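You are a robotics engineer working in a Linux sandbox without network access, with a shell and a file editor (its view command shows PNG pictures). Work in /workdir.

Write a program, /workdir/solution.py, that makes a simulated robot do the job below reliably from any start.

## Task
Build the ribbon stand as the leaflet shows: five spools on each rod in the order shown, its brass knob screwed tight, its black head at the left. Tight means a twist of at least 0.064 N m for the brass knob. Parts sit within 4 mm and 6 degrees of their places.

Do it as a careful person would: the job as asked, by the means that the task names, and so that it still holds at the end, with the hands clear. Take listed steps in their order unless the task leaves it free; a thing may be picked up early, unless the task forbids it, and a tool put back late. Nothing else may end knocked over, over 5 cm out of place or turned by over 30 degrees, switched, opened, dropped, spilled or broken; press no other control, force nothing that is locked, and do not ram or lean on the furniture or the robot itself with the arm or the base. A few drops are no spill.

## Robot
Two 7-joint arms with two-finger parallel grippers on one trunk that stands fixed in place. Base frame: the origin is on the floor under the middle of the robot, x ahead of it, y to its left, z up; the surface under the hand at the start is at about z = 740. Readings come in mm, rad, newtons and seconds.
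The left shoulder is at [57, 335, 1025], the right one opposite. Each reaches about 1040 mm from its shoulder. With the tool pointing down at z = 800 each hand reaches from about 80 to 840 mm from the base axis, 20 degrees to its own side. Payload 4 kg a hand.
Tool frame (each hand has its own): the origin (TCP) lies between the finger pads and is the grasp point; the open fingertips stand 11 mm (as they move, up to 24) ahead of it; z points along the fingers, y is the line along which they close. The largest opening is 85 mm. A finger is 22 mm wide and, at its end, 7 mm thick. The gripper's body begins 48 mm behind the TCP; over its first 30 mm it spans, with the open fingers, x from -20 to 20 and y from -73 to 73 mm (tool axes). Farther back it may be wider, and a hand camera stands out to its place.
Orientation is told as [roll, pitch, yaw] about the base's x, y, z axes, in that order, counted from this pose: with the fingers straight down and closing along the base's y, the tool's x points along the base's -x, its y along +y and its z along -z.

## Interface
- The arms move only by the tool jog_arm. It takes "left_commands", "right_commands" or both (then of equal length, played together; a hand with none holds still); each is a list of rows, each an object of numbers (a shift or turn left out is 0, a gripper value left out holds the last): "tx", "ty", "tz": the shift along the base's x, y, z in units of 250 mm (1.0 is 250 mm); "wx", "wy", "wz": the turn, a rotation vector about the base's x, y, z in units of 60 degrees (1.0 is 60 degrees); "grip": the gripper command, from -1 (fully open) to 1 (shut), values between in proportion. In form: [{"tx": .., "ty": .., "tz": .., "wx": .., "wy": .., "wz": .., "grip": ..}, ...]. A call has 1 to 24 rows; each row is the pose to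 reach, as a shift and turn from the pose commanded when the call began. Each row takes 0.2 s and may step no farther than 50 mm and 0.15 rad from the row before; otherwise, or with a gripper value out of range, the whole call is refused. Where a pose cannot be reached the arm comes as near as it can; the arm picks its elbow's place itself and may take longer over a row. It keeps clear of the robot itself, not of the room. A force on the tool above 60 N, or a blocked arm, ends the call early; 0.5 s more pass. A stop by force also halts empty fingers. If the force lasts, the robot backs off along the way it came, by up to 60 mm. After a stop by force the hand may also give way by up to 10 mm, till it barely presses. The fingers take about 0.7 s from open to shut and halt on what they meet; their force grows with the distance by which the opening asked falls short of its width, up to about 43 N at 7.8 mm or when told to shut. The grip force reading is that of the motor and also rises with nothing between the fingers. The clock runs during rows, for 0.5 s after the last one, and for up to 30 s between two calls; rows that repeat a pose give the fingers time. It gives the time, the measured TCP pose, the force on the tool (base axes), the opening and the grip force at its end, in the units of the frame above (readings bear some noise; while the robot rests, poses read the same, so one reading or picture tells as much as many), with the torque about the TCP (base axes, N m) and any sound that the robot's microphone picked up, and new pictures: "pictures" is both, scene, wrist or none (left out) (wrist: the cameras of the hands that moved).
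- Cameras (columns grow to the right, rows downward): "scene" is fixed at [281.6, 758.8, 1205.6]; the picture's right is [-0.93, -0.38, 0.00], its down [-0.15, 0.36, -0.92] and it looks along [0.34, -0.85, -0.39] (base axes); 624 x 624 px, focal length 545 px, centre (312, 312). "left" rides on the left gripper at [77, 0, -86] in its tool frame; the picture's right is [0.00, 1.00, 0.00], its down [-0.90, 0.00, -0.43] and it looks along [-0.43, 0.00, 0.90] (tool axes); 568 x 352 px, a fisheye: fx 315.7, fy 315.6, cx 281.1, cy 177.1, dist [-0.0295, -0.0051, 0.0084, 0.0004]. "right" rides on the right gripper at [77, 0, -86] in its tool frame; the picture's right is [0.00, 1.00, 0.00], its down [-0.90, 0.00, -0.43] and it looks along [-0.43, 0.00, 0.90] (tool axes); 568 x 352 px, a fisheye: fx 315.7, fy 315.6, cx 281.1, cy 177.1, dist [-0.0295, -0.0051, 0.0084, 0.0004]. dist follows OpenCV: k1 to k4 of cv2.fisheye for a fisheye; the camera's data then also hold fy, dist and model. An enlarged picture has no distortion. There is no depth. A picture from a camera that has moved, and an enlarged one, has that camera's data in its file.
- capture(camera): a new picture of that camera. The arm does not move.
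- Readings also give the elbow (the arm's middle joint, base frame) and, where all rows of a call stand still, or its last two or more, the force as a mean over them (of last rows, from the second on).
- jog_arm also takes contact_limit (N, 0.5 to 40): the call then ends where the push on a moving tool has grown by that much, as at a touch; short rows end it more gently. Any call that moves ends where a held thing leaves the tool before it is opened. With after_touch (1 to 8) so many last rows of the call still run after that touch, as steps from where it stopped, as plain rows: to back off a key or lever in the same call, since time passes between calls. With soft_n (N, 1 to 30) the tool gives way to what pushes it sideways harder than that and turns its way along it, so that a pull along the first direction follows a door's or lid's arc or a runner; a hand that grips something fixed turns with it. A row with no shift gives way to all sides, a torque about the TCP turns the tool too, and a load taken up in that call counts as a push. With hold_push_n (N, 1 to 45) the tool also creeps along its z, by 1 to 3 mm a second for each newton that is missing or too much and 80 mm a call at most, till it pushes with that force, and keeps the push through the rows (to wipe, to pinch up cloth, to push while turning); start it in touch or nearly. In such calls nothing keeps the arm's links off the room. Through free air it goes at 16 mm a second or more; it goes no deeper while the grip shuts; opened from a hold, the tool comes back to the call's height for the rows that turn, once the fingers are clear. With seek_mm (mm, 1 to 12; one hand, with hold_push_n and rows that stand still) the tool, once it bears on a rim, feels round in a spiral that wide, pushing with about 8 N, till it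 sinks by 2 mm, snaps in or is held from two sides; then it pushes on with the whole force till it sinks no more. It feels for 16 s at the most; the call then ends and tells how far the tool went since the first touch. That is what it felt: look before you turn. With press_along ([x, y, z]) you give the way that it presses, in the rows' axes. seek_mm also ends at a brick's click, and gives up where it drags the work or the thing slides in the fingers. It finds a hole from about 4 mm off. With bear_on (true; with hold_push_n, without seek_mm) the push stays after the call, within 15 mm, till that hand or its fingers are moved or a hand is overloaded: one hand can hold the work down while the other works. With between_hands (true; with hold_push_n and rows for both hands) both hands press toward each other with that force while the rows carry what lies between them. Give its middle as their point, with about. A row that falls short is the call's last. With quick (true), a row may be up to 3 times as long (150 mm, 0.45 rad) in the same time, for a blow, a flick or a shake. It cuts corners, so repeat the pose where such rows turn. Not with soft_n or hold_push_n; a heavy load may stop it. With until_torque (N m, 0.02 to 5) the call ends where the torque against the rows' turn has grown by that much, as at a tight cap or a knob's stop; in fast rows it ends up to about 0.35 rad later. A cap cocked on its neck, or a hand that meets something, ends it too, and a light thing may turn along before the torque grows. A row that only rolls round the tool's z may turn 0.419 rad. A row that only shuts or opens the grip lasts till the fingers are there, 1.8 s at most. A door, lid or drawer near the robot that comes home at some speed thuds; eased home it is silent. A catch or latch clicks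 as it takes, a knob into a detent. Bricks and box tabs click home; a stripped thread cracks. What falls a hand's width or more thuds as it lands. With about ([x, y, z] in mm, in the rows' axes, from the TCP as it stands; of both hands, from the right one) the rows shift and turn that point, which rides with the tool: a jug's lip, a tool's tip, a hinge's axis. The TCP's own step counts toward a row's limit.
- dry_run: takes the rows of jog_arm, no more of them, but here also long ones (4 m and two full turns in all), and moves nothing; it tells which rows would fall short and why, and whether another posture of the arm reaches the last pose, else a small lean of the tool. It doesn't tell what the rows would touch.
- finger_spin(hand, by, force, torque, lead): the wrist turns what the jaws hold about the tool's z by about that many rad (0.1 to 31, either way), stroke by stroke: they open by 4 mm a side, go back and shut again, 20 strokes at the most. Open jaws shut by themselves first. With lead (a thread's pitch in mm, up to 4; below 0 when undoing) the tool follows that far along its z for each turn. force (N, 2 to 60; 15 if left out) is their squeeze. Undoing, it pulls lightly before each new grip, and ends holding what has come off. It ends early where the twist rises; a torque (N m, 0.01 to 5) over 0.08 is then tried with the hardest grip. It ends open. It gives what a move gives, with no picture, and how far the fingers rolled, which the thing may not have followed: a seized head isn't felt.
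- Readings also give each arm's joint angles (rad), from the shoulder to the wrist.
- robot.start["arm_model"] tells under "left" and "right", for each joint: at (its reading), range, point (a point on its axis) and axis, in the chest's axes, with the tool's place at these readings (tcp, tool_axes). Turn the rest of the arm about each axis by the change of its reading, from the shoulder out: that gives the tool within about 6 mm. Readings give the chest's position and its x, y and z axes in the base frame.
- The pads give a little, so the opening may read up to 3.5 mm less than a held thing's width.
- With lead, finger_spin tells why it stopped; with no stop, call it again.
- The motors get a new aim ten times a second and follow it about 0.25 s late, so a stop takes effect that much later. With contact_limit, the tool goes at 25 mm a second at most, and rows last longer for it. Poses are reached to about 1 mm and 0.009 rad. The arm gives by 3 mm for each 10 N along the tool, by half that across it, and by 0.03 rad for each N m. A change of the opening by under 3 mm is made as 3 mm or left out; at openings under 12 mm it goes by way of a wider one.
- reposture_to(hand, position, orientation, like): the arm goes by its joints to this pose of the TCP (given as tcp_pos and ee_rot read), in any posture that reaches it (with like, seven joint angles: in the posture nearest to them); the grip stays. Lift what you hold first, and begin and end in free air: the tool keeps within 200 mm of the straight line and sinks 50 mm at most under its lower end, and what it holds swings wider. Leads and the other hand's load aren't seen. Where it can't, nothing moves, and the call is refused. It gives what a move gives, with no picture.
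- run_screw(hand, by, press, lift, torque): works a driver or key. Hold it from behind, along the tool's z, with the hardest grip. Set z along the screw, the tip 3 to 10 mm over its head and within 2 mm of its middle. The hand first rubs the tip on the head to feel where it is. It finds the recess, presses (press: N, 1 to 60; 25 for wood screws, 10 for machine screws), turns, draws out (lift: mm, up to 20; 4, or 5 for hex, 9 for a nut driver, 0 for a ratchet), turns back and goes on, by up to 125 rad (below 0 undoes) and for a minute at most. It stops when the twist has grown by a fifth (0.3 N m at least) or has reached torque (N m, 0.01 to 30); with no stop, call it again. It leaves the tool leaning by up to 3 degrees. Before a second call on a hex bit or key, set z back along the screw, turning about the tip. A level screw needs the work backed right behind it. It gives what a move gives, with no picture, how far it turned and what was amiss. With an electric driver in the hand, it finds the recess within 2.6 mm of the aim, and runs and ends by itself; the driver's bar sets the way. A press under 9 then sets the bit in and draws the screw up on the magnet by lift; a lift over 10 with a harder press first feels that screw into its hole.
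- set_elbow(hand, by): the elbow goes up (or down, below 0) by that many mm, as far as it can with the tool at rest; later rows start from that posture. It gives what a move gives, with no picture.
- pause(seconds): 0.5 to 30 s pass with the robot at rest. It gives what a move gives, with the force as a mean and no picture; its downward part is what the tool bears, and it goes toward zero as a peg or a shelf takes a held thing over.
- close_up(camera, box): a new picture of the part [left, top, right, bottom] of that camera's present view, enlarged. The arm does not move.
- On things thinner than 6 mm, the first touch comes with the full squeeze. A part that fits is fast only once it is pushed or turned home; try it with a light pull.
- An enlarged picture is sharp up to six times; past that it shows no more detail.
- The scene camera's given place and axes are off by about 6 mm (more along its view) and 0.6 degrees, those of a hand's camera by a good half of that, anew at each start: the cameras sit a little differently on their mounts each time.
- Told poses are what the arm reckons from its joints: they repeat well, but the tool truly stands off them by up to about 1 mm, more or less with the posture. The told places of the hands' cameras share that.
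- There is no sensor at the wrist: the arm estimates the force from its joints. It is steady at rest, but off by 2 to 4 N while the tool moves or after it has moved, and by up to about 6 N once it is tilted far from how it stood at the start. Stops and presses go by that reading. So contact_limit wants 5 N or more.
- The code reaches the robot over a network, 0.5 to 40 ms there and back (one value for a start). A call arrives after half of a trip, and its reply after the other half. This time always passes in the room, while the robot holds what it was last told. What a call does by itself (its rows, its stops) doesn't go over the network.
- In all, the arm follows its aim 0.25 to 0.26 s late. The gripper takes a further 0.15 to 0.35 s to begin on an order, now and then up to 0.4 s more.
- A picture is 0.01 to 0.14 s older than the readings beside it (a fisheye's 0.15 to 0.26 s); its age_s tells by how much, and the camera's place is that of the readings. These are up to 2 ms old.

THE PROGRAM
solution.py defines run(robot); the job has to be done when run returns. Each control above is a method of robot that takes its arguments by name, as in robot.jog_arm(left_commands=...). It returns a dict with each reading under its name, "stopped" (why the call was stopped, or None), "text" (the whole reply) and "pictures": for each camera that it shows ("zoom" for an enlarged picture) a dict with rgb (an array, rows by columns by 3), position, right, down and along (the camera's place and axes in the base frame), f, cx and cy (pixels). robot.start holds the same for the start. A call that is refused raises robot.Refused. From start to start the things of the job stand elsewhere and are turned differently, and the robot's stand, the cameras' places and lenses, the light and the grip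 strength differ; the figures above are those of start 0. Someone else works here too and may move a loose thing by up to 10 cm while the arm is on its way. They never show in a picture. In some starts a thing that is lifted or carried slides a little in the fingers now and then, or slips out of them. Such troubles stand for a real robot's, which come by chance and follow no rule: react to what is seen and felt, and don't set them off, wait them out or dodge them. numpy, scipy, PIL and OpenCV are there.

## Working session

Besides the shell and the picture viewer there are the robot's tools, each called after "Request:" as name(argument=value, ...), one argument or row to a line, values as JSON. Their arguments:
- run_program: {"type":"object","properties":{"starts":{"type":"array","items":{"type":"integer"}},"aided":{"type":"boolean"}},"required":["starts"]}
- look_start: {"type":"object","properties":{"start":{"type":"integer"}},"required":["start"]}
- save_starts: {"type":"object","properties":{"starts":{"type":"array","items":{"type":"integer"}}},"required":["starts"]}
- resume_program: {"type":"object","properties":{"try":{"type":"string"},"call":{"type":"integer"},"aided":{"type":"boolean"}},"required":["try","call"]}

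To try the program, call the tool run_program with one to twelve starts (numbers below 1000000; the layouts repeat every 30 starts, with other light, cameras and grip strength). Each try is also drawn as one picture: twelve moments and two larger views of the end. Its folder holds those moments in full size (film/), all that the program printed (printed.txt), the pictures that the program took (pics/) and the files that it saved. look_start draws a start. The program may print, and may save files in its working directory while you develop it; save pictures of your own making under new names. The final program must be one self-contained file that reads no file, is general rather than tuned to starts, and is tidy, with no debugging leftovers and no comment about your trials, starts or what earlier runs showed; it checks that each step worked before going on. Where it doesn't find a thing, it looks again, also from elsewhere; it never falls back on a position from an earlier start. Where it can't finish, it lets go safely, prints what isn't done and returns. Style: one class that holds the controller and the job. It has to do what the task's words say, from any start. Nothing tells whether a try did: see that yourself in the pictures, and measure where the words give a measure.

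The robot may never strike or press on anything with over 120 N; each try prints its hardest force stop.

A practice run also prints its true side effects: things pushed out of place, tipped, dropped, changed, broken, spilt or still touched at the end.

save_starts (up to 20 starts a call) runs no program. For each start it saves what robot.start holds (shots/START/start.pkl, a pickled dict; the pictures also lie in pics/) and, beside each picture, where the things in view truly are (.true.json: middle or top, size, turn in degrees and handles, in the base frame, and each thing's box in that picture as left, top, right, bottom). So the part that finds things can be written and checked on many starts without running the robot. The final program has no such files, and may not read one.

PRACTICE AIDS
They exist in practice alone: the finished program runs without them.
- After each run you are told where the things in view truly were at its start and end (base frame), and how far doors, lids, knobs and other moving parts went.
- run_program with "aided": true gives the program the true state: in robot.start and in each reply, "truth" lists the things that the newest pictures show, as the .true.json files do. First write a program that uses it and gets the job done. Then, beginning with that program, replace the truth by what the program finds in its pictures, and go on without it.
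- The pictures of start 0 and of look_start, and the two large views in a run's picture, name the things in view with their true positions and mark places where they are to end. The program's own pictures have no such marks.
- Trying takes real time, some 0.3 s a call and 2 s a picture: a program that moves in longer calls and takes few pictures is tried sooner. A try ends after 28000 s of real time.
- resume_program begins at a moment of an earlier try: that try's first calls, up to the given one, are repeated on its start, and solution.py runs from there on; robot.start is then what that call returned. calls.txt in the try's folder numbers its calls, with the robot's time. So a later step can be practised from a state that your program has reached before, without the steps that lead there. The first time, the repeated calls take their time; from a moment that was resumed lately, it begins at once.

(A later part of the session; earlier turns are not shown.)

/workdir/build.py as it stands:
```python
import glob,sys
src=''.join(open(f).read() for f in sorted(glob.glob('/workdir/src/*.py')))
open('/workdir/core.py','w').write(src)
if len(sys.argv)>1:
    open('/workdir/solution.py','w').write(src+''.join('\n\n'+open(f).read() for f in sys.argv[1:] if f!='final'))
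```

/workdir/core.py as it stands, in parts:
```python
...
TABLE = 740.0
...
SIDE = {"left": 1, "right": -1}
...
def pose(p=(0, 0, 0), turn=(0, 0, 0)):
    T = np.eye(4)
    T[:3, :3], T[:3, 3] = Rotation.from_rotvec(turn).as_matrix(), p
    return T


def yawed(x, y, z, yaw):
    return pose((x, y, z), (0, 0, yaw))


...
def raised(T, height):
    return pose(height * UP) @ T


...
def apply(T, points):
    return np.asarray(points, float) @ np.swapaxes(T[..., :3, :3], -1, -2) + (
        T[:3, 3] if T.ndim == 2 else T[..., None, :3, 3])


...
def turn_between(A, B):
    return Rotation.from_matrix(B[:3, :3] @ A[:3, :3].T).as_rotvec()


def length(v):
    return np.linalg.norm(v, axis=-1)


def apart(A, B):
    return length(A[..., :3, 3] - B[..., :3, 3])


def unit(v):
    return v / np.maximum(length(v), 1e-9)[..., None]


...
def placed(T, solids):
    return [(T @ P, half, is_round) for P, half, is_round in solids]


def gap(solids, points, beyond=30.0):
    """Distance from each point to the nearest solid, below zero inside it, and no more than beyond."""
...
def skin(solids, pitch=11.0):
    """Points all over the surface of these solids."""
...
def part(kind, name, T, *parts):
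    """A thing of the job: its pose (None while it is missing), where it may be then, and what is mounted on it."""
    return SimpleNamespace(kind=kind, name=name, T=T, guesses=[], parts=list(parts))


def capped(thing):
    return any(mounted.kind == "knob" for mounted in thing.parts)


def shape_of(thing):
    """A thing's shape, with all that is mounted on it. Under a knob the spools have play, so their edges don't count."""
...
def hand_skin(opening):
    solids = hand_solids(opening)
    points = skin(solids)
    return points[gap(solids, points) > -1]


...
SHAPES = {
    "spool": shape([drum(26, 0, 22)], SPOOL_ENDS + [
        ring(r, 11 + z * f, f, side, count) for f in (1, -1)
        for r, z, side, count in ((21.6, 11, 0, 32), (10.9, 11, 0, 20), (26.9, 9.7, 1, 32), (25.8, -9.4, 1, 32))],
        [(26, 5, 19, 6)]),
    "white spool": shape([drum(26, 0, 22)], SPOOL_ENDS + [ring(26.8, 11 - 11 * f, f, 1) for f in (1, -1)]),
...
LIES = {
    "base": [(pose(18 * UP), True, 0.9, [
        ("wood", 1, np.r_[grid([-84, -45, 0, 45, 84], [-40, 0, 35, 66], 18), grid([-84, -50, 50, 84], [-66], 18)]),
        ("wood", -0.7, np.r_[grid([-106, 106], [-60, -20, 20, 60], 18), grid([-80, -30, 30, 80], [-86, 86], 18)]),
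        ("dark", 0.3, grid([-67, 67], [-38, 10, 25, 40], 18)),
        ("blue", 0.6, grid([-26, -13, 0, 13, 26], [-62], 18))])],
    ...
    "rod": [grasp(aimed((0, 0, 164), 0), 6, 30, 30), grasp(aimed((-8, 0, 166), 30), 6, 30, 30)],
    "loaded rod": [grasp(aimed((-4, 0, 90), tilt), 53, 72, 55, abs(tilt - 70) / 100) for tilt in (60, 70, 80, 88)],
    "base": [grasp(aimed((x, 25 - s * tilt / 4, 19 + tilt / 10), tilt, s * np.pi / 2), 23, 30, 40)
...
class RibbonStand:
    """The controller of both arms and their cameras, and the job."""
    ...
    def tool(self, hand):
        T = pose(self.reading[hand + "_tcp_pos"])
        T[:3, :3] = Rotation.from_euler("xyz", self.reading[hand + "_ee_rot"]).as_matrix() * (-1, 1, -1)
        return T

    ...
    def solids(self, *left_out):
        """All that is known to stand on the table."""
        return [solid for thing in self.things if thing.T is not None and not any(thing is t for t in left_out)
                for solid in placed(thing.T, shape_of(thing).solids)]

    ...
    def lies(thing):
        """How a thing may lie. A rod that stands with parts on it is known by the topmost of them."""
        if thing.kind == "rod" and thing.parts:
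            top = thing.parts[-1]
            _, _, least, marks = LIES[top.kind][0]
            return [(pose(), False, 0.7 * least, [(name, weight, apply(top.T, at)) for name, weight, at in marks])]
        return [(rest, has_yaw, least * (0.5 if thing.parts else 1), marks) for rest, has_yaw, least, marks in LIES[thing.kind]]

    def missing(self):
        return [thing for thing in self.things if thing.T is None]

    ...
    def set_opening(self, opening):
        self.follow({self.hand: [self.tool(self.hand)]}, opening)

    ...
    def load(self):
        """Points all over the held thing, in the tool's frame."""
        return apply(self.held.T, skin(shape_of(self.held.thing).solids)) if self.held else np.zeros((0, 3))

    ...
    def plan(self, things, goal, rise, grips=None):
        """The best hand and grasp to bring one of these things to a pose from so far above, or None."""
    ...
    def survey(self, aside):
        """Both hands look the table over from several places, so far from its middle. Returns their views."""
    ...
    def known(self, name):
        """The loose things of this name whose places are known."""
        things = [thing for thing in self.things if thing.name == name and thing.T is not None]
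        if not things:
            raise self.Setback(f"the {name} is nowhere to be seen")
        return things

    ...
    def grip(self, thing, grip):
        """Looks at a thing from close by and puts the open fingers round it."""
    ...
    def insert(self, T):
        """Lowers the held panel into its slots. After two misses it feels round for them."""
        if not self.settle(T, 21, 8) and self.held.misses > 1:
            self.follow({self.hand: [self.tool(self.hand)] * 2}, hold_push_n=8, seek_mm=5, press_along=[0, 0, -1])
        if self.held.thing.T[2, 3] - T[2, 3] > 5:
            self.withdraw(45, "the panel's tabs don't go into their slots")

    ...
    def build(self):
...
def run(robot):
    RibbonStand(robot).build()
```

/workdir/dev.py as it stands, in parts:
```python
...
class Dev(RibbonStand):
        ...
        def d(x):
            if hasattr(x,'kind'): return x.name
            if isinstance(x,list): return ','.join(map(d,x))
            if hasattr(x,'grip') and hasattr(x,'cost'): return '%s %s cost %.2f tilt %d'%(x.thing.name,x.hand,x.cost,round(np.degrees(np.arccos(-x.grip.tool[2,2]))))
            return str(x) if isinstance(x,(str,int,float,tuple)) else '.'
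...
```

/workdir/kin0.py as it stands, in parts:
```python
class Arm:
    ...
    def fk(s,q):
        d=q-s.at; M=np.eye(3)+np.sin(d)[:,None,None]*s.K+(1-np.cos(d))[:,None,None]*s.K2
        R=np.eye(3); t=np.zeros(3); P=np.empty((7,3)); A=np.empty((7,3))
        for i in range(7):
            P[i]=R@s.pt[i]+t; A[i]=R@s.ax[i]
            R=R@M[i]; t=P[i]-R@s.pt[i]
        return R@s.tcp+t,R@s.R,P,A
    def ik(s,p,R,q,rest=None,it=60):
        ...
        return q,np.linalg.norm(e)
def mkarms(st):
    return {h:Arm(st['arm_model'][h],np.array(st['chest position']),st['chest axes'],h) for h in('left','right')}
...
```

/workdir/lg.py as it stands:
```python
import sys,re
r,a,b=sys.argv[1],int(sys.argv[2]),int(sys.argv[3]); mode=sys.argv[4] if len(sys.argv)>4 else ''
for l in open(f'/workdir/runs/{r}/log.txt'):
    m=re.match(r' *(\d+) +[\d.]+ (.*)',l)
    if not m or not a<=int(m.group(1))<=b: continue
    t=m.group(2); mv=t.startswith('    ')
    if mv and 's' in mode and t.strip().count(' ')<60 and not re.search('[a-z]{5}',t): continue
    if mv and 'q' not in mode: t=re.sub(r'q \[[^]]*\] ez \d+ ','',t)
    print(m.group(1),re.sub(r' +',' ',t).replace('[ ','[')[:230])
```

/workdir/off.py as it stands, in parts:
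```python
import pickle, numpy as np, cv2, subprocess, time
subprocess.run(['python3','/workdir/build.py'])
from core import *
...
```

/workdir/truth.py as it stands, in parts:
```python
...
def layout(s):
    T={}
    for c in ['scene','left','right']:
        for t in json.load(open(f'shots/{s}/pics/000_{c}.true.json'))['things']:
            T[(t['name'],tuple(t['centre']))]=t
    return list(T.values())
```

```bash
cd /workdir; ls runs/024_start7 | grep -v "^v[0-9]" ; cat truth.py; cat mont.py | head -20; python3 - <<'EOF'
import pickle
s=pickle.load(open('shots/7/start.pkl','rb'))
print(s.keys()); print(s['text'][:300])
EOF
python3 lg.py 024_start7 0 50 q | grep " [lr] " | sed 's/F \[.*w /w /; s/err \[[^]]*\] \[[^]]*\]//' | cut -c1-100
```

```text
calls.txt
film
film.png
log.txt
pics
printed.txt
solution.py
import json,pickle,numpy as np
def layout(s):
    T={}
    for c in ['scene','left','right']:
        for t in json.load(open(f'shots/{s}/pics/000_{c}.true.json'))['things']:
            T[(t['name'],tuple(t['centre']))]=t
    return list(T.values())
import sys, cv2, numpy as np
def mont(files, cols, scale=1.0, out='v/m.png', labels=None):
    ims=[]
    for i,f in enumerate(files):
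        im=cv2.imread(f) if isinstance(f,str) else f.copy()
        if scale!=1: im=cv2.resize(im,None,fx=scale,fy=scale,interpolation=cv2.INTER_AREA if scale<1 else cv2.INTER_CUBIC)
        if labels: cv2.putText(im,str(labels[i]),(4,16),0,0.5,(0,0,255),2)
        ims.append(im)
    h=max(i.shape[0] for i in ims); w=max(i.shape[1] for i in ims)
    rows=(len(ims)+cols-1)//cols
    M=np.zeros((rows*h,cols*w,3),np.uint8)
    for k,im in enumerate(ims):
        M[k//cols*h:k//cols*h+im.shape[0],k%cols*w:k%cols*w+im.shape[1]]=im
    cv2.imwrite(out,M)
if __name__=='__main__':
    import os
    mont(sys.argv[4:],int(sys.argv[2]),float(sys.argv[3]),sys.argv[1],[os.path.basename(f)[:-4] for f in sys.argv[4:]])
dict_keys(['stopped', 'text', 'clock', 'left_tcp_pos', 'left_ee_rot', 'left_ft_force', 'left_wrist_torque', 'left_width', 'left_gripper_force', 'left_joint angles', 'left_elbow', 'right_tcp_pos', 'right_ee_rot', 'right_ft_force', 'right_wrist_torque', 'right_width', 'right_gripper_force', 'right_joint angles', 'right_elbow', 'chest position', 'chest axes', 'pictures', 'arm_model'])
clock: 0.0
left_tcp_pos: [493.0, 367.4, 1015.5]
left_ee_rot: [-0.001, -0.001, 0.0]
left_ft_force: [0.0, 0.0, 0.0]
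left_wrist_torque: [0.0, 0.0, 0.0]
left_width: 85.2
left_gripper_force: 0.1
left_joint angles: [0.36, 0.361, 0.635, 1.576, -0.22, 1.278, -2.834]
left_elbow: [204.9, 282.9, 1417.0]
right_
1  l n20  p [560 220 1040] q [0.5 0.5 0.3 1.2 0. 1.5 -1.8] ez 1387 w 85.2 
1  r n20  p [560 -220 1040] q [0.3 0.4 0.3 1.4 -0.3 1.3 1.2] ez 1406 w 85.2 
2  l n16  p [650 220 1040] q [0.2 0.4 -0.1 1.4 0.2 0.9 -0.3] ez 1409 w 85.2 
2  r n16  p [650 -220 1041] q [0.6 0.5 0.6 1.5 -0.3 0.9 0. ] ez 1401 w 85.2 
3  l n7  p [500 220 1040] q [0.2 0.2 -0.1 1.6 0.1 1.1 -0.3] ez 1434 w 85.2 
3  r n7  p [500 -220 1040] q [0.8 0.3 0.7 1.6 -0.1 1.1 -0.1] ez 1430 w 85.2 
4  r n10  p [480 -520 1010] q [0.1 0.3 0.7 1.7 -0.4 1.1 0.8] ez 1421 w 85.2 
5  l n12  p [696 172 910] q [0.4 0.8 0.1 1.2 0.2 0.9 -1. ] ez 1327 w 29.5 
6  l n7  p [714 182 852] q [0.4 0.9 0.1 1.2 0.2 0.8 -1. ] ez 1297 w 29.5 
7  l n1  p [714 182 852] q [0.4 0.9 0.1 1.2 0.2 0.8 -1. ] ez 1298 w 8.8 
8  l n4  p [714 181 898] q [0.4 0.8 0.1 1.2 0.3 0.9 -0.9] ez 1314 w 8.8 
9  l n12  p [505 89 893] q [0.6 0.5 -0.1 1.9 0.4 0.5 -0.9] ez 1402 w 8.8 
10  l n5  p [505 89 901] q [0.5 0.5 -0.1 1.8 0.4 0.6 -0.8] ez 1402 w 8.8 
11  l n1  p [505 69 901] q [0.6 0.5 -0.1 1.8 0.4 0.6 -0.8] ez 1397 w 8.8 
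12  l n1  p [504 67 892] q [0.6 0.5 -0.1 1.8 0.4 0.6 -0.9] ez 1395 w 8.8 
13  l n7  p [506 69 870] q [0.6 0.5 -0.1 1.8 0.4 0.5 -0.9] ez 1388 w 7 (left hand): the force on the
14  l n1  p [505 69 870] q [0.6 0.5 -0.1 1.8 0.4 0.6 -0.9] ez 1388 w 14.0 
15  l n2  p [503 68 866] q [0.6 0.5 -0. 1.9 0.4 0.5 -0.9] ez 1388 w 14.0 
16  l n1  p [503 68 866] q [0.6 0.5 -0. 1.9 0.4 0.5 -0.9] ez 1388 w 9.2 
17  l n3  p [503 69 894] q [0.6 0.5 -0. 1.8 0.4 0.6 -0.9] ez 1398 w 8.8 
18  l n4  p [504 88 894] q [0.6 0.5 -0. 1.9 0.4 0.5 -0.9] ez 1402 w 8.8 
19  l n1  p [506 88 894] q [0.6 0.5 -0. 1.9 0.4 0.6 -0.9] ez 1401 w 8.8 
20  l n3  p [505 89 872] q [0.6 0.5 -0. 1.9 0.4 0.5 -0.9] ez 1394 w 8.8 
21  l n5  p [505 88 850] q [0.6 0.5 0. 1.9 0.4 0.4 -0.9] ez 1386 w 8.8 
22  l n1  p [505 88 850] q [0.6 0.5 0. 1.9 0.4 0.4 -0.9] ez 1386 w 29.5 
23  l n5  p [485 90 906] q [0.6 0.4 -0. 1.9 0.4 0.6 -0.9] ez 1412 w 29.5 
24  l n12  p [716 113 905] q [0.6 0.8 0.2 1.2 0.4 0.9 -1.2] ez 1308 w 29.5 
25  l n6  p [742 128 853] q [0.6 0.9 0.2 1.2 0.4 0.8 -1.2] ez 1276 w 29.5 
26  l n1  p [742 128 853] q [0.6 0.9 0.2 1.2 0.4 0.8 -1.2] ez 1276 w 8.8 
27  l n4  p [742 128 898] q [0.5 0.9 0.2 1.1 0.4 0.9 -1.1] ez 1294 w 8.8 
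28  l n13  p [497 -45 894] q [1. 0.6 0.2 1.7 0.6 0.5 -1.3] ez 1376 w 8.8 
29  l n1  p [496 -44 893] q [1. 0.6 0.2 1.7 0.6 0.5 -1.3] ez 1375 w 8.8 
30  l n3  p [496 -45 871] q [1. 0.6 0.2 1.8 0.6 0.5 -1.4] ez 1366 w 8.8 
31  l n5  p [496 -44 850] q [1.1 0.7 0.2 1.8 0.6 0.4 -1.4] ez 1355 w 8.8 
32  l n1  p [497 -44 851] q [1.1 0.7 0.2 1.8 0.6 0.4 -1.4] ez 1356 w 29.5 
33  l n6  p [466 -42 903] q [1.1 0.5 0.2 1.8 0.6 0.6 -1.4] ez 1386 w 29.5 
34  l n21  p [480 520 1010] q [-0.3 0.3 0.2 1.7 -0.2 1.1 0.6] ez 1428 w 29.5 
35  r n18  p [694 -210 806] q [1. 1. 0.9 1.7 -0.3 0.2 -0.8] ez 1231 w 72.5 
36  r n6  p [725 -230 765] q [0.8 1.1 0.8 1.6 -0.3 0.2 -0.8] ez 1200 w 72.5 
37  r n1  p [725 -230 765] q [0.8 1.1 0.8 1.6 -0.3 0.2 -0.8] ez 1201 w 53.2 
38  r n4  p [725 -229 811] q [0.9 1. 0.8 1.6 -0.3 0.3 -0.8] ez 1231 w 53.2 
39  r n21  p [424 182 930] q [1.7 0.7 0.8 1.7 0.1 0.3 -0.9] ez 1340 w 53.2 
40  r n4  p [496 206 929] q [1.5 0.8 0.7 1.5 0.1 0.4 -0.8] ez 1325 w 53.2 
41  r n1  p [495 208 923] q [1.5 0.8 0.7 1.5 0.1 0.4 -0.8] ez 1321 w 53.2 
42  r n24  p [496 206 804] q [1.5 1. 0.7 1.6 0. 0.1 -0.9] ez 1250 w 53.2 
43  r n2  p [494 207 794] q [1.5 1. 0.7 1.6 0. 0.1 -0.9] ez 1243 w 53.2 
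44  r n1  p [494 207 794] q [1.5 1. 0.7 1.6 0. 0.1 -0.9] ez 1243 w 72.0 
45  r n5  p [460 194 836] q [1.6 0.9 0.7 1.7 0. 0.2 -0.9] ez 1279 w 72.0 
46  r n20  p [683 -152 806] q [-0.4 1. -0.7 1.7 0.3 0.1 0.7] ez 1247 w 72.0 
47  r n6  p [705 -124 764] q [-0.3 1.1 -0.7 1.6 0.3 0.1 0.7] ez 1211 w 72.0 
48  r n1  p [706 -124 765] q [-0.3 1.1 -0.7 1.6 0.3 0.1 0.7] ez 1212 w 52.5 
49  r n4  p [706 -124 810] q [-0.3 1. -0.7 1.6 0.3 0.2 0.7] ez 1243 w 52.5 
50  r n18  p [425 181 929] q [1.7 0.7 0.8 1.7 0.1 0.3 -0.9] ez 1340 w 52.5 
```

```bash
cd /workdir; cat > twin.py <<'EOF'
"""Kinematic twin: runs the job's logic against a min-norm IK model, with true poses instead of vision."""
import pickle, sys, copy, subprocess, time
import numpy as np
if __name__=='__main__' and not __import__('os').environ.get('NB'): subprocess.run(['python3','/workdir/build.py'])
from core import *
from truth import layout
np.set_printoptions(precision=2,suppress=True,linewidth=200)
def lg(R):
    v=np.array([R[2,1]-R[1,2],R[0,2]-R[2,0],R[1,0]-R[0,1]])/2; s=np.sqrt(v@v); c=(np.trace(R)-1)/2
    return v*np.arctan2(s,c)/s if s>1e-9 else v
exec(open('kin0.py').read().split('def mkarms')[0])
class Refused(Exception): pass
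class Twin:
    Refused=Refused
    def __init__(s,n):
        st=pickle.load(open(f'shots/{n}/start.pkl','rb'))
        s.arm={h:Arm(st['arm_model'][h],np.array(st['chest position']),st['chest axes'],h) for h in SIDE}
        s.q={h:np.array(st[h+'_joint angles']) for h in SIDE}; s.w={h:85. for h in SIDE}; s.clock=0; s.calls=0; s.st=st; s.hook=lambda h:None; s.closed=lambda h:0; s.verbose=0
        s.cmd={h:s.T(h) for h in SIDE}; s.start=s.read(); s.short=0; s.reposts=0; s.elbows=0; s.flips=0
    def T(s,h):
        p,R,_,_=s.arm[h].fk(s.q[h]); T=np.eye(4); T[:3,:3]=R; T[:3,3]=p; return T
    def read(s,stopped=None):
        r={'chest position':s.st['chest position'],'chest axes':s.st['chest axes'],'stopped':stopped,'clock':s.clock,'text':'','pictures':{}}
        for h in SIDE:
            p,R,P,_=s.arm[h].fk(s.q[h])
            r.update({h+'_tcp_pos':p,h+'_ee_rot':Rotation.from_matrix(R*(-1,1,-1)).as_euler('xyz'),h+'_width':s.w[h],h+'_joint angles':s.q[h].tolist(),h+'_elbow':P[3],h+'_ft_force':[0,0,15]})
        return r
    def track(s,h,G,null=None):
        a,q=s.arm[h],s.q[h]
        for k in range(14):
            p,R,P,A=a.fk(q); e=np.r_[(G[:3,3]-p)/300,lg(G[:3,:3]@R.T)]
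            if np.abs(e).max()<5e-4 and (null is None or k): break
            J=np.vstack([np.cross(A,p-P).T/300,A.T]); free=np.ones(7)
            for _ in range(3):
                Jf=J*free; dq=Jf.T@np.linalg.solve(Jf@Jf.T+2e-3*np.eye(6),e)
                hit=((q+dq<a.lim[:,0])|(q+dq>a.lim[:,1]))&(free>0)
                if not hit.any(): break
                free[hit]=0
            if null is not None and k==0:
                v=np.linalg.svd(J)[2][-1]; dz=(np.cross(A[:3],P[3]-P[:3])[:,2]*v[:3]).sum(); dq=dq+0.06*v*np.sign(dz)*null
            q=np.clip(q+dq/max(1,np.abs(dq).max()/0.2),a.lim[:,0],a.lim[:,1])
        s.q[h]=q; s.hook(h); T=s.T(h)
        return apart(T,G)<5 and length(turn_between(T,G))<0.05
    def jog_arm(s,left_commands=None,right_commands=None,pictures=None,**o):
        s.calls+=1; C={h:c for h,c in (('left',left_commands),('right',right_commands)) if c}; start=dict(s.cmd); ok=True; n=len(next(iter(C.values()))); assert n<=24
        for k in range(n):
            s.clock+=0.2
            for h,c in C.items():
                r=c[k]; G=pose(start[h][:3,3]+250*np.array([r['tx'],r['ty'],r['tz']]),np.radians(60)*np.array([r['wx'],r['wy'],r['wz']]))@pose(-start[h][:3,3])@start[h]
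                t=turn_between(s.cmd[h],G); roll=length(t)>0 and abs(unit(t)@G[:3,2])>0.98
                if apart(s.cmd[h],G)>50 or length(t)>(0.419 if roll else 0.15): print('ROW TOO LONG',apart(s.cmd[h],G),length(t)); raise Refused('row too long')
                ok&=s.track(h,G); s.cmd[h]=G
                if 'grip' in r: s.w[h]=max(42.5*(1-r['grip']),s.closed(h))
            if not ok:
                s.short+=1; s.cmd={h:s.T(h) for h in SIDE}; break
        if 'hold_push_n' in o:
            for h in C: s.cmd[h]=raised(s.cmd[h],-0.55*o['hold_push_n'])
        s.clock+=0.5
        for h in C:
            if s.verbose: print(s.calls,h[0],'n%d'%n,np.round(s.T(h)[:3,3]),np.round(s.q[h],1),'' if ok else 'SHORT')
            s.flips+=s.q[h][5]<-0.2 and abs(s.q[h][4])>1.57
        return s.read()
    def set_elbow(s,hand,by):
        s.calls+=1; s.elbows+=1; z0=z=s.arm[hand].fk(s.q[hand])[2][3,2]
        for k in range(60):
            q=s.q[hand]; ok=s.track(hand,s.cmd[hand],np.sign(by)); z1=s.arm[hand].fk(s.q[hand])[2][3,2]
            if not ok or (z1-z)*np.sign(by)<0.5 or abs(z1-z0)>abs(by): s.q[hand]=q; break
            z=z1
        s.clock+=2
        if s.verbose: print(s.calls,hand[0],'elbow',np.round(s.q[hand],1))
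        return s.read()
    def reposture_to(s,hand,position,orientation,like):
        s.calls+=1; s.reposts+=1; a=s.arm[hand]; R=Rotation.from_euler('xyz',orientation).as_matrix()*(-1,1,-1); p=np.array(position)
        q,e=a.ik(p,R,np.array(like),np.array(like)); p0=s.T(hand)[:3,3]; q0=s.q[hand]
        P=np.array([a.fk(q0+(q-q0)*u)[0] for u in np.linspace(0,1,20)]); u=np.clip((P-p0)@(p-p0)/max((p-p0)@(p-p0),1),0,1)
        off=length(P-p0-u[:,None]*(p-p0)).max(); sink=min(p[2],p0[2])-P[:,2].min()
        if s.verbose: print(s.calls,hand[0],'repost',np.round(q,1),round(e,3),round(off),round(sink))
        if e>0.01 or off>200 or sink>50: raise Refused('no way')
        for u in np.linspace(0,1,20): s.q[hand]=q0+(q-q0)*u; s.hook(hand)
        s.cmd[hand]=s.T(hand); s.clock+=np.abs(q-q0).max()/0.3
        return s.read()
def truthT(t):
    x,y,z=t['centre']; n=t['name']; a=np.radians(t['yaw'])
    if 'base' in n: return 'base',yawed(x,y,758,a)
    if 'panel' in n: return 'panel',yawed(x,y,762,a)
    return ('spool' if 'ribbon' in n else 'rod' if 'rod' in n else 'knob'),yawed(x,y,740,0)
EASEL=[(pose((905,0,TABLE+150),(0,0.42,0)),np.array([3,330,165.]),False)]
class Job(RibbonStand):
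    def __init__(s,n,rng=None,drops=0,say=False):
        s.tw=Twin(n); RibbonStand.__init__(s,s.tw); s.rng=rng; s.drops=drops; s.out=[]; s.say=say; s.worst={}; s.now=''
        L=[]; seen=[]
        for t in layout(n):
            k,T=truthT(t)
            if not any(k==a and apart(T,U)<5 for a,U in seen): seen.append((k,T)); L.append((t['name'].split()[0] if k=='spool' else k,T))
        for th in s.things:
            k=[k for k,(nm,_) in enumerate(L) if nm==th.name]; th.true=L.pop(k[0])[1] if k else None; th.T=th.true
        r=rng or np.random.default_rng(n)
        for th in s.things:
            if th.true is None:
                near=[t for t in s.things if t.kind==th.kind and t.true is not None][0].true
                while th.true is None:
                    T=pose(np.r_[r.uniform(-120,120,2),0])@near
                    if 400<T[0,3]<800 and gap(s.solids(th),apply(T,skin(SHAPES[th.kind].solids))).min()>29: th.T=th.true=T
        s.tw.hook=s.check; s.tw.closed=lambda h:s.width if h==s.hand else 0; s.width=0; s.sub=0
    def note(s,t):
        s.out.append(t)
        if s.say: print('##',t)
    def look_round(s):
        s.survey(220); s.things+=[part('groove','groove',p.T) for p in s.known('panel')]
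    def view(s,h): return SimpleNamespace(tool=s.tool(h))
    def fit(s,views,form,T,*a,**k): return raised(T,-2),1
    def hangs(s,rod): return True
    def refit(s,view): return 0.
    def confirm(s,thing,view): pass
    def squeeze(s,thing,grip):
        s.width=grip.width; RibbonStand.squeeze(s,thing,grip)
    def back_off(s,grip):
        s.width=0; return RibbonStand.back_off(s,grip)
    def review(s,views):
        for t in s.missing():
            if views: t.T=t.true
    def lose(s,thing,*g):
        if not getattr(thing,'dropped',0): thing.true=thing.T
        thing.dropped=0; RibbonStand.lose(s,thing,*g)
    def take(s,plan):
        s.note('%s:%s%.1f'%(plan.thing.name[:3],plan.hand[0],plan.cost) if plan.cost>2.3 or plan.thing.kind=='base' or s.say or getattr(plan.thing,'fell',0) else plan.hand[0]); RibbonStand.take(s,plan)
    def present(s,T):
        th=s.held.thing
        if s.drops and s.rng.random()<s.drops*(1 if th.kind=='spool' else 3) and not getattr(th,'fell',0) and th.kind in ONLY:
            u=s.rng.random(); p=u*T[:2,3]+(1-u)*th.T[:2,3]; lies=LIES[th.kind][:1]+FALLEN['loaded rod' if capped(th) else th.kind]; k=s.rng.integers(1,len(lies))
            for _ in range(500):
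                P=yawed(*(p+s.rng.normal(0,60,2)),TABLE,s.rng.uniform(0,6.3))@(lies[k][0] if isinstance(lies[k],tuple) else lies[k])
                pts=apply(P,skin(shape_of(th).solids))
                if gap(s.solids(th),pts).min()>1 and pts[:,0].min()>335 and pts[:,0].max()<850: break
            th.true=P; th.dropped=th.fell=1; s.width=0; s.note('DROP(%s%d %d,%d)'%(th.name[:3],k,P[0,3],P[1,3])); s.set_opening(0)
        return RibbonStand.present(s,T)
    def check(s,h):
        s.sub+=1; p,R,P,A=s.tw.arm[h].fk(s.tw.q[h]); T=np.eye(4); T[:3,:3]=R; T[:3,3]=p
        held=s.held.thing if s.held else None
        things=[t for t in s.things if t is not held]; solids=[x for t in things for x in placed(t.true if t.T is None else t.T,shape_of(t).solids)]
        links=np.concatenate([np.linspace(a,b,8) for a,b in ((P[1],P[3]),(P[3],P[5]))])
        o='left' if h=='right' else 'right'; po,_,Po,_=s.tw.arm[o].fk(s.tw.q[o]); other=np.concatenate([np.linspace(a,b,8) for a,b in ((Po[1],Po[3]),(Po[3],Po[5]),(Po[5],po))])
        mine=np.r_[links,np.linspace(P[5],p,8)]; sk=apply(T,hand_skin(int(s.tw.w[h])//4*4)); body=sk[(sk-p)@R[:,2]<-45]
        for key,v in (('link',min(gap(solids+EASEL,links,200.).min(),links[:,2].min()-TABLE)-50),('arms',length(mine[:,None]-other).min()-100),('body',min(gap(solids,body).min(),body[:,2].min()-TABLE)),('easel',gap(EASEL,sk,100.).min())):
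            if v<s.worst.get(key,(1e9,))[0]: s.worst[key]=(round(v),s.tw.calls)
    def attempt(s,step,*a):
        def noted(*a):
            try: return step(*a)
            except s.Setback as e:
                if 'slipped' not in str(e): s.note('[%d %s]'%(s.tw.calls,e))
                raise
        RibbonStand.attempt(s,noted,*a)
ONLY=('spool','knob','panel','rod')
def go(n,seed=None,drops=0,verbose=0):
    t0=time.time(); j=Job(n,None if seed is None else np.random.default_rng([n,seed]),drops,verbose); j.tw.verbose=verbose; j.build(); t=j.tw
    o=[x for k,x in enumerate(j.out) if len(x)==1 or k==0 or x.split(' ',1)[-1]!=j.out[k-1].split(' ',1)[-1]]
    print('%2d/%s'%(n,seed),' '.join(o)[:420],'| short %d elb %d rep %d flips %d'%(t.short,t.elbows,t.reposts,t.flips),' '.join('%s %d@%d'%(k,*v) for k,v in j.worst.items()),'clock %d t%.0f'%(t.clock,time.time()-t0),flush=True)
if __name__=='__main__':
    E=__import__('os').environ; ONLY=E.get('ONLY','spool,knob,panel,rod').split(',')
    for a in sys.argv[1:]:
        n,*seed=map(int,a.split('/')); go(n,seed[0] if seed else None,float(E.get('D',0)),int(E.get('V',0)))
EOF
export OMP_NUM_THREADS=1 OPENBLAS_NUM_THREADS=1; V=1 python3 twin.py 7 > /tmp/a.txt; grep -v "##" /tmp/a.txt | head -48; tail -1 /tmp/a.txt
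```

```text
1 l n20 [ 560.  220. 1040.] [ 0.5  0.5  0.3  1.2  0.   1.5 -1.8] 
1 r n20 [ 560. -220. 1040.] [ 0.3  0.4  0.3  1.3 -0.3  1.3  1.2] 
2 l n16 [ 650.  220. 1040.] [ 0.2  0.4 -0.1  1.4  0.2  0.9 -0.3] 
2 r n16 [ 650. -220. 1040.] [ 0.6  0.5  0.6  1.5 -0.3  0.9  0. ] 
3 l n7 [ 500.  220. 1040.] [ 0.2  0.2 -0.1  1.6  0.1  1.1 -0.3] 
3 r n7 [ 500. -220. 1040.] [ 0.8  0.3  0.7  1.6 -0.2  1.1 -0.1] 
4 r n10 [ 480. -520. 1010.] [ 0.1  0.3  0.8  1.7 -0.4  1.1  0.8] 
5 l n12 [697. 171. 909.] [ 0.4  0.8  0.1  1.2  0.3  0.9 -1. ] 
6 l n7 [715. 181. 853.] [ 0.4  0.9  0.1  1.2  0.3  0.8 -1. ] 
7 l n1 [715. 181. 853.] [ 0.4  0.9  0.1  1.2  0.3  0.8 -1. ] 
8 l n4 [715. 181. 898.] [ 0.4  0.8  0.1  1.2  0.3  0.9 -0.9] 
9 l n12 [506.  88. 894.] [ 0.6  0.5 -0.1  1.9  0.4  0.5 -0.9] 
10 l n1 [506.  88. 894.] [ 0.6  0.5 -0.1  1.9  0.4  0.5 -0.9] 
11 l n3 [505.  88. 870.] [ 0.6  0.5 -0.   1.9  0.4  0.5 -0.9] 
12 l n5 [506.  88. 849.] [ 0.6  0.5 -0.   1.9  0.5  0.4 -1. ] 
13 l n1 [506.  88. 849.] [ 0.6  0.5 -0.   1.9  0.5  0.4 -1. ] 
14 l n6 [485.  89. 905.] [ 0.6  0.4 -0.1  1.9  0.4  0.6 -0.9] 
15 l n12 [717. 114. 905.] [ 0.6  0.8  0.2  1.2  0.4  0.9 -1.2] 
16 l n6 [743. 128. 853.] [ 0.5  0.9  0.2  1.2  0.4  0.8 -1.2] 
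17 l n1 [743. 128. 853.] [ 0.5  0.9  0.2  1.2  0.4  0.8 -1.2] 
18 l n4 [743. 128. 898.] [ 0.5  0.9  0.1  1.1  0.4  0.9 -1.1] 
19 l n13 [499. -46. 894.] [ 1.   0.6  0.1  1.7  0.6  0.6 -1.3] 
20 l n1 [499. -46. 894.] [ 1.   0.6  0.1  1.7  0.6  0.6 -1.3] 
21 l n3 [498. -46. 870.] [ 1.   0.6  0.2  1.8  0.7  0.5 -1.4] 
22 l n5 [498. -46. 849.] [ 1.   0.7  0.2  1.8  0.7  0.4 -1.4] 
23 l n1 [498. -46. 849.] [ 1.   0.7  0.2  1.8  0.7  0.4 -1.4] 
24 l n6 [469. -44. 901.] [ 1.1  0.5  0.1  1.8  0.6  0.6 -1.4] 
25 l n21 [ 480.  520. 1010.] [-0.3  0.3  0.2  1.7 -0.2  1.1  0.6] 
26 r n19 [ 699. -204.  806.] [ 1.   1.1  1.   1.5 -0.4  0.5 -1. ] 
27 r n6 [ 727. -227.  765.] [ 0.9  1.2  0.9  1.4 -0.4  0.4 -1. ] 
28 r n1 [ 727. -227.  765.] [ 0.9  1.2  0.9  1.4 -0.4  0.4 -1. ] 
29 r n4 [ 727. -228.  810.] [ 0.9  1.1  1.   1.5 -0.4  0.5 -0.9] 
30 r n21 [422. 195. 929.] [ 1.8  0.9  1.   1.6 -0.2  0.5 -0.9] 
31 r n3 [496. 208. 929.] [ 1.6  0.9  0.9  1.4 -0.2  0.6 -0.8] 
32 r n1 [496. 208. 923.] [ 1.6  0.9  0.9  1.4 -0.2  0.6 -0.8] 
33 r n24 [496. 208. 805.] [ 1.6  1.1  0.8  1.5 -0.2  0.3 -0.9] 
34 r n2 [496. 208. 795.] [ 1.6  1.1  0.8  1.5 -0.2  0.3 -0.9] 
35 r n1 [496. 208. 795.] [ 1.6  1.1  0.8  1.5 -0.2  0.3 -0.9] 
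36 r n5 [460. 202. 836.] [ 1.7  1.   0.9  1.6 -0.2  0.4 -0.9] 
37 r n21 [ 696. -158.  806.] [-0.4  1.1 -0.8  1.4 -0.   0.6  1.4] 
38 r n6 [ 709. -124.  765.] [-0.3  1.2 -0.8  1.3 -0.   0.5  1.4] 
39 r n1 [ 709. -124.  765.] [-0.3  1.2 -0.8  1.3 -0.   0.5  1.4] 
40 r n4 [ 709. -124.  810.] [-0.3  1.1 -0.8  1.3 -0.   0.6  1.3] 
41 r n19 [422. 195. 929.] [ 1.8  0.9  1.   1.6 -0.2  0.6 -0.9] 
42 r n3 [496. 208. 929.] [ 1.6  0.9  0.9  1.4 -0.2  0.6 -0.8] 
43 r n1 [496. 208. 923.] [ 1.6  0.9  0.9  1.4 -0.2  0.6 -0.8] 
44 r n22 [496. 208. 817.] [ 1.6  1.1  0.9  1.5 -0.3  0.4 -0.8] 
45 r n1 [496. 208. 817.] [ 1.6  1.1  0.9  1.5 -0.3  0.4 -0.8] 
 7/None pan:l1.0 pan:l0.5 red:r1.1 ora:r1.4 yel:r1.6 gre:r1.4 tea:r1.6 kno:l0.9 fro:l0.9 bla:r1.1 blu:r1.5 pur:l1.8 pin:r1.7 whi:r1.2 kno:l1.8 rea:l0.6 | short 0 elb 0 rep 0 flips 0 link 73@27 arms 125@51 body 15@64 easel 50@193 clock 577 t9
```

```bash
cd /workdir; ls; wc -l src/*; cat build.py; cat dev.py
```

```text
build.py
core.py
dev.py
e1.py
e10.py
e11.py
e12.py
e13.py
e2.py
e3.py
e4.py
e5.py
e6.py
e7.py
e8.py
e9.py
ed.py
kin0.py
lg.py
lib0.py
mont.py
off.py
pics
plotl.py
qs.py
rect.py
runs
s1.py
shots
shp.py
solution.py
src
src_v1
src_v2
start0
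t.py
t1.py
t10.py
t11.py
t12.py
t13.py
t14.py
t15.py
t2.py
t3.py
t4.py
t5.py
t6.py
t7.py
t8.py
t9.py
truth.py
twin.py
v
  404 src/00_head.py
  151 src/10_eyes.py
  118 src/12_find.py
  145 src/15_arms.py
   86 src/20_plan.py
  412 src/30_job.py
 1316 total
import glob,sys
src=''.join(open(f).read() for f in sorted(glob.glob('/workdir/src/*.py')))
open('/workdir/core.py','w').write(src)
if len(sys.argv)>1:
    open('/workdir/solution.py','w').write(src+''.join('\n\n'+open(f).read() for f in sys.argv[1:] if f!='final'))
import pickle as _pk, time as _tm, traceback as _tb, json as _js
class Dev(RibbonStand):
    def __init__(s,robot):
        s.L=open('log.txt','w',buffering=1); s.nv=0; s.calls=0; s.quiet=False; s.t0=_tm.time(); s.depth=0; s.truth=None; s.said=0
        RibbonStand.__init__(s,robot)
    def log(s,*a): print('%4d %6.1f'%(s.calls,s.reading['clock']),*a,file=s.L)
    def obey(s,control,**kw):
        before={h:s.tool(h) for h in SIDE}
        def wrapped(**k):
            r=control(**k); s.calls+=1; s.reading=r
            for h in SIDE:
                rows=k.get(h+'_commands')
                if rows or k.get('hand')==h:
                    e=''
                    if rows:
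                        q=rows[-1]; G=pose(before[h][:3,3]+250*np.array([q.get(c,0) for c in('tx','ty','tz')]),np.radians(60)*np.array([q.get(c,0) for c in('wx','wy','wz')]))@pose(-before[h][:3,3])@before[h]
                        e='n%d err %s %s'%(len(rows),np.round((s.tool(h)-G)[:3,3],1),np.round(1e3*turn_between(G,s.tool(h))).astype(int))
                    s.log('   ',h[0],e,'p',np.round(r[h+'_tcp_pos']).astype(int),'q',np.round(r[h+'_joint angles'],1),'ez',round(r[h+'_elbow'][2]),'F',r[h+'_ft_force'],'Tz',r[h+'_wrist_torque'][2],'w',r[h+'_width'],
                      ' | '.join(l for l in r['text'].split('\n') if l.strip() and 'joints allow' not in l and not l.startswith(('left_','right_','chest','clock','picture','pics')))[:260])
            if r.get('truth'): s.truth=r['truth']
            return r
        RibbonStand.obey(s,wrapped,**kw)
    def view(s,hand):
        v=RibbonStand.view(s,hand); v.n=s.nv; s.nv+=1; v.truth=s.reading.get('truth')
        p=dict(s.reading['pictures'][hand]); p['rgb']=cv2.imencode('.png',p['rgb'])[1]
        _pk.dump(dict(pic=p,hand=hand,tool=v.tool,w=s.opening(hand),mount=s.mount,mat=s.mat,things=s.things,held=s.held,truth=v.truth,call=s.calls),open('v%03d.pkl'%v.n,'wb'))
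        return v
    def fit(s,views,form,T,slack,others=(),frame=None):
        R,sh=RibbonStand.fit(s,views,form,T,slack,others,frame)
        if not s.quiet:
            s.log('  fit v%d'%views[0].n,'edges',len(form.edges),'share',round(sh,2),'d',np.round((R-T)[:3,3],1),np.round(1e3*turn_between(T,R)).astype(int),'z',round(R[2,3]-TABLE,1))
        return R,sh
    def against_truth(s,thing,view):
        if not view.truth or thing.T is None: return ''
        c=apply(thing.T,dict(base=(0,0,-9),panel=(0,0,53.5),rod=(0,0,76),spool=(0,0,11),knob=(0,0,14))[thing.kind])
        key=dict(base='stand base',panel='panel',rod='rod',knob='knob').get(thing.kind,thing.name+' ribbon')
        ts=[t for t in view.truth if key in t['name']]
        if ts:
            t=min(ts,key=lambda t:length(c-t['centre'])); return 'TRUTH %s yaw %.1f %s tilt %.1f %s'%(np.round(c-t['centre'],1),np.degrees(heading(thing.T[:3,0])),t['yaw'],np.degrees(np.arccos(np.clip(thing.T[2,2],-1,1))),t.get('tilt'))
        return ''
    def spied(s,name,*a):
        old,s.quiet=s.quiet,True; s.shares=shares=[]; fit=s.fit
        def spy(*a,**k):
            r=fit(*a,**k); shares.append(np.nan_to_num(r[1])); return r
        s.fit=spy
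        try: return getattr(RibbonStand,name)(s,*a)
        finally: s.quiet=old; del s.fit
    def confirm(s,thing,view):
        T0=thing.T
        try: s.spied('confirm',thing,view)
        finally: s.log('  confirm v%d'%view.n,thing.name,'+%d'%len(thing.parts),'share0 %.2f max %.2f'%(s.shares[0],max(s.shares)),'' if thing.T is None else np.round((thing.T-T0)[:3,3],1),s.against_truth(thing,view))
    def refit(s,view):
        T0=s.held.T; r=s.spied('refit',view); d=s.held.T@inverse(T0)
        s.log('  refit v%d'%view.n,s.held.thing.name,round(r,1),'share0 %.2f max %.2f'%(s.shares[0],max(s.shares)),np.round(d[:3,3],1),np.round(1e3*turn_between(pose(),d)).astype(int),s.against_truth(s.held.thing,view)); return r
    def lose(s,thing,*g):
        s.log('  lose',thing.name,np.round(thing.T[:3,3])); RibbonStand.lose(s,thing,*g)
def _quiet(name):
    def f(s,*a,**k):
        old,s.quiet=s.quiet,True; known=[t for t in s.things if t.T is not None]
        try: return getattr(RibbonStand,name)(s,*a,**k)
        finally:
            s.quiet=old
            if name=='detect': s.log('detect',[(t.name,None if t.T is None else np.round(t.T[:3,3]).astype(int).tolist(),None if t.T is None else round(float(t.T[2,2]),1)) for t in s.things if not any(t is k for k in known)])
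            elif name=='calibrate': s.log('mount',{h:(np.round(M[:3,3],1),np.round(1e3*Rotation.from_matrix(M[:3,:3]).as_rotvec(),1)) for h,M in s.mount.items()})
    setattr(Dev,name,f)
for _n in('calibrate','detect','review'): _quiet(_n)
def _traced(name):
    def f(s,*a,**k):
        def d(x):
            if hasattr(x,'kind'): return x.name
            if isinstance(x,list): return ','.join(map(d,x))
            if hasattr(x,'grip') and hasattr(x,'cost'): return '%s %s cost %.2f tilt %d'%(x.thing.name,x.hand,x.cost,round(np.degrees(np.arccos(-x.grip.tool[2,2]))))
            return str(x) if isinstance(x,(str,int,float,tuple)) else '.'
        s.log('>',name,*map(d,a))
        try: r=getattr(RibbonStand,name)(s,*a,**k)
        except RibbonStand.Setback as e:
            if not hasattr(e,'told'): e.told=1; s.log('SETBACK',e); s.said+=1; s.said<6 and print(s.calls,e)
            raise
        if isinstance(r,(float,bool,np.bool_)): s.log('<',name,round(float(r),1))
        return r
    if hasattr(RibbonStand,name): setattr(Dev,name,f)
for _n in 'mount_on tighten take lower start_afresh make_way set_down square_up insert choose_rod wind look_at survey release stand_up'.split(): _traced(_n)
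def run(robot):
    s=Dev(robot)
    try: s.build()
    except Exception as e:
        s.log(_tb.format_exc()); print('EXC',repr(e))
    s.log('END real',round(_tm.time()-s.t0)); print('calls',s.calls,'clock',s.reading['clock'])
```

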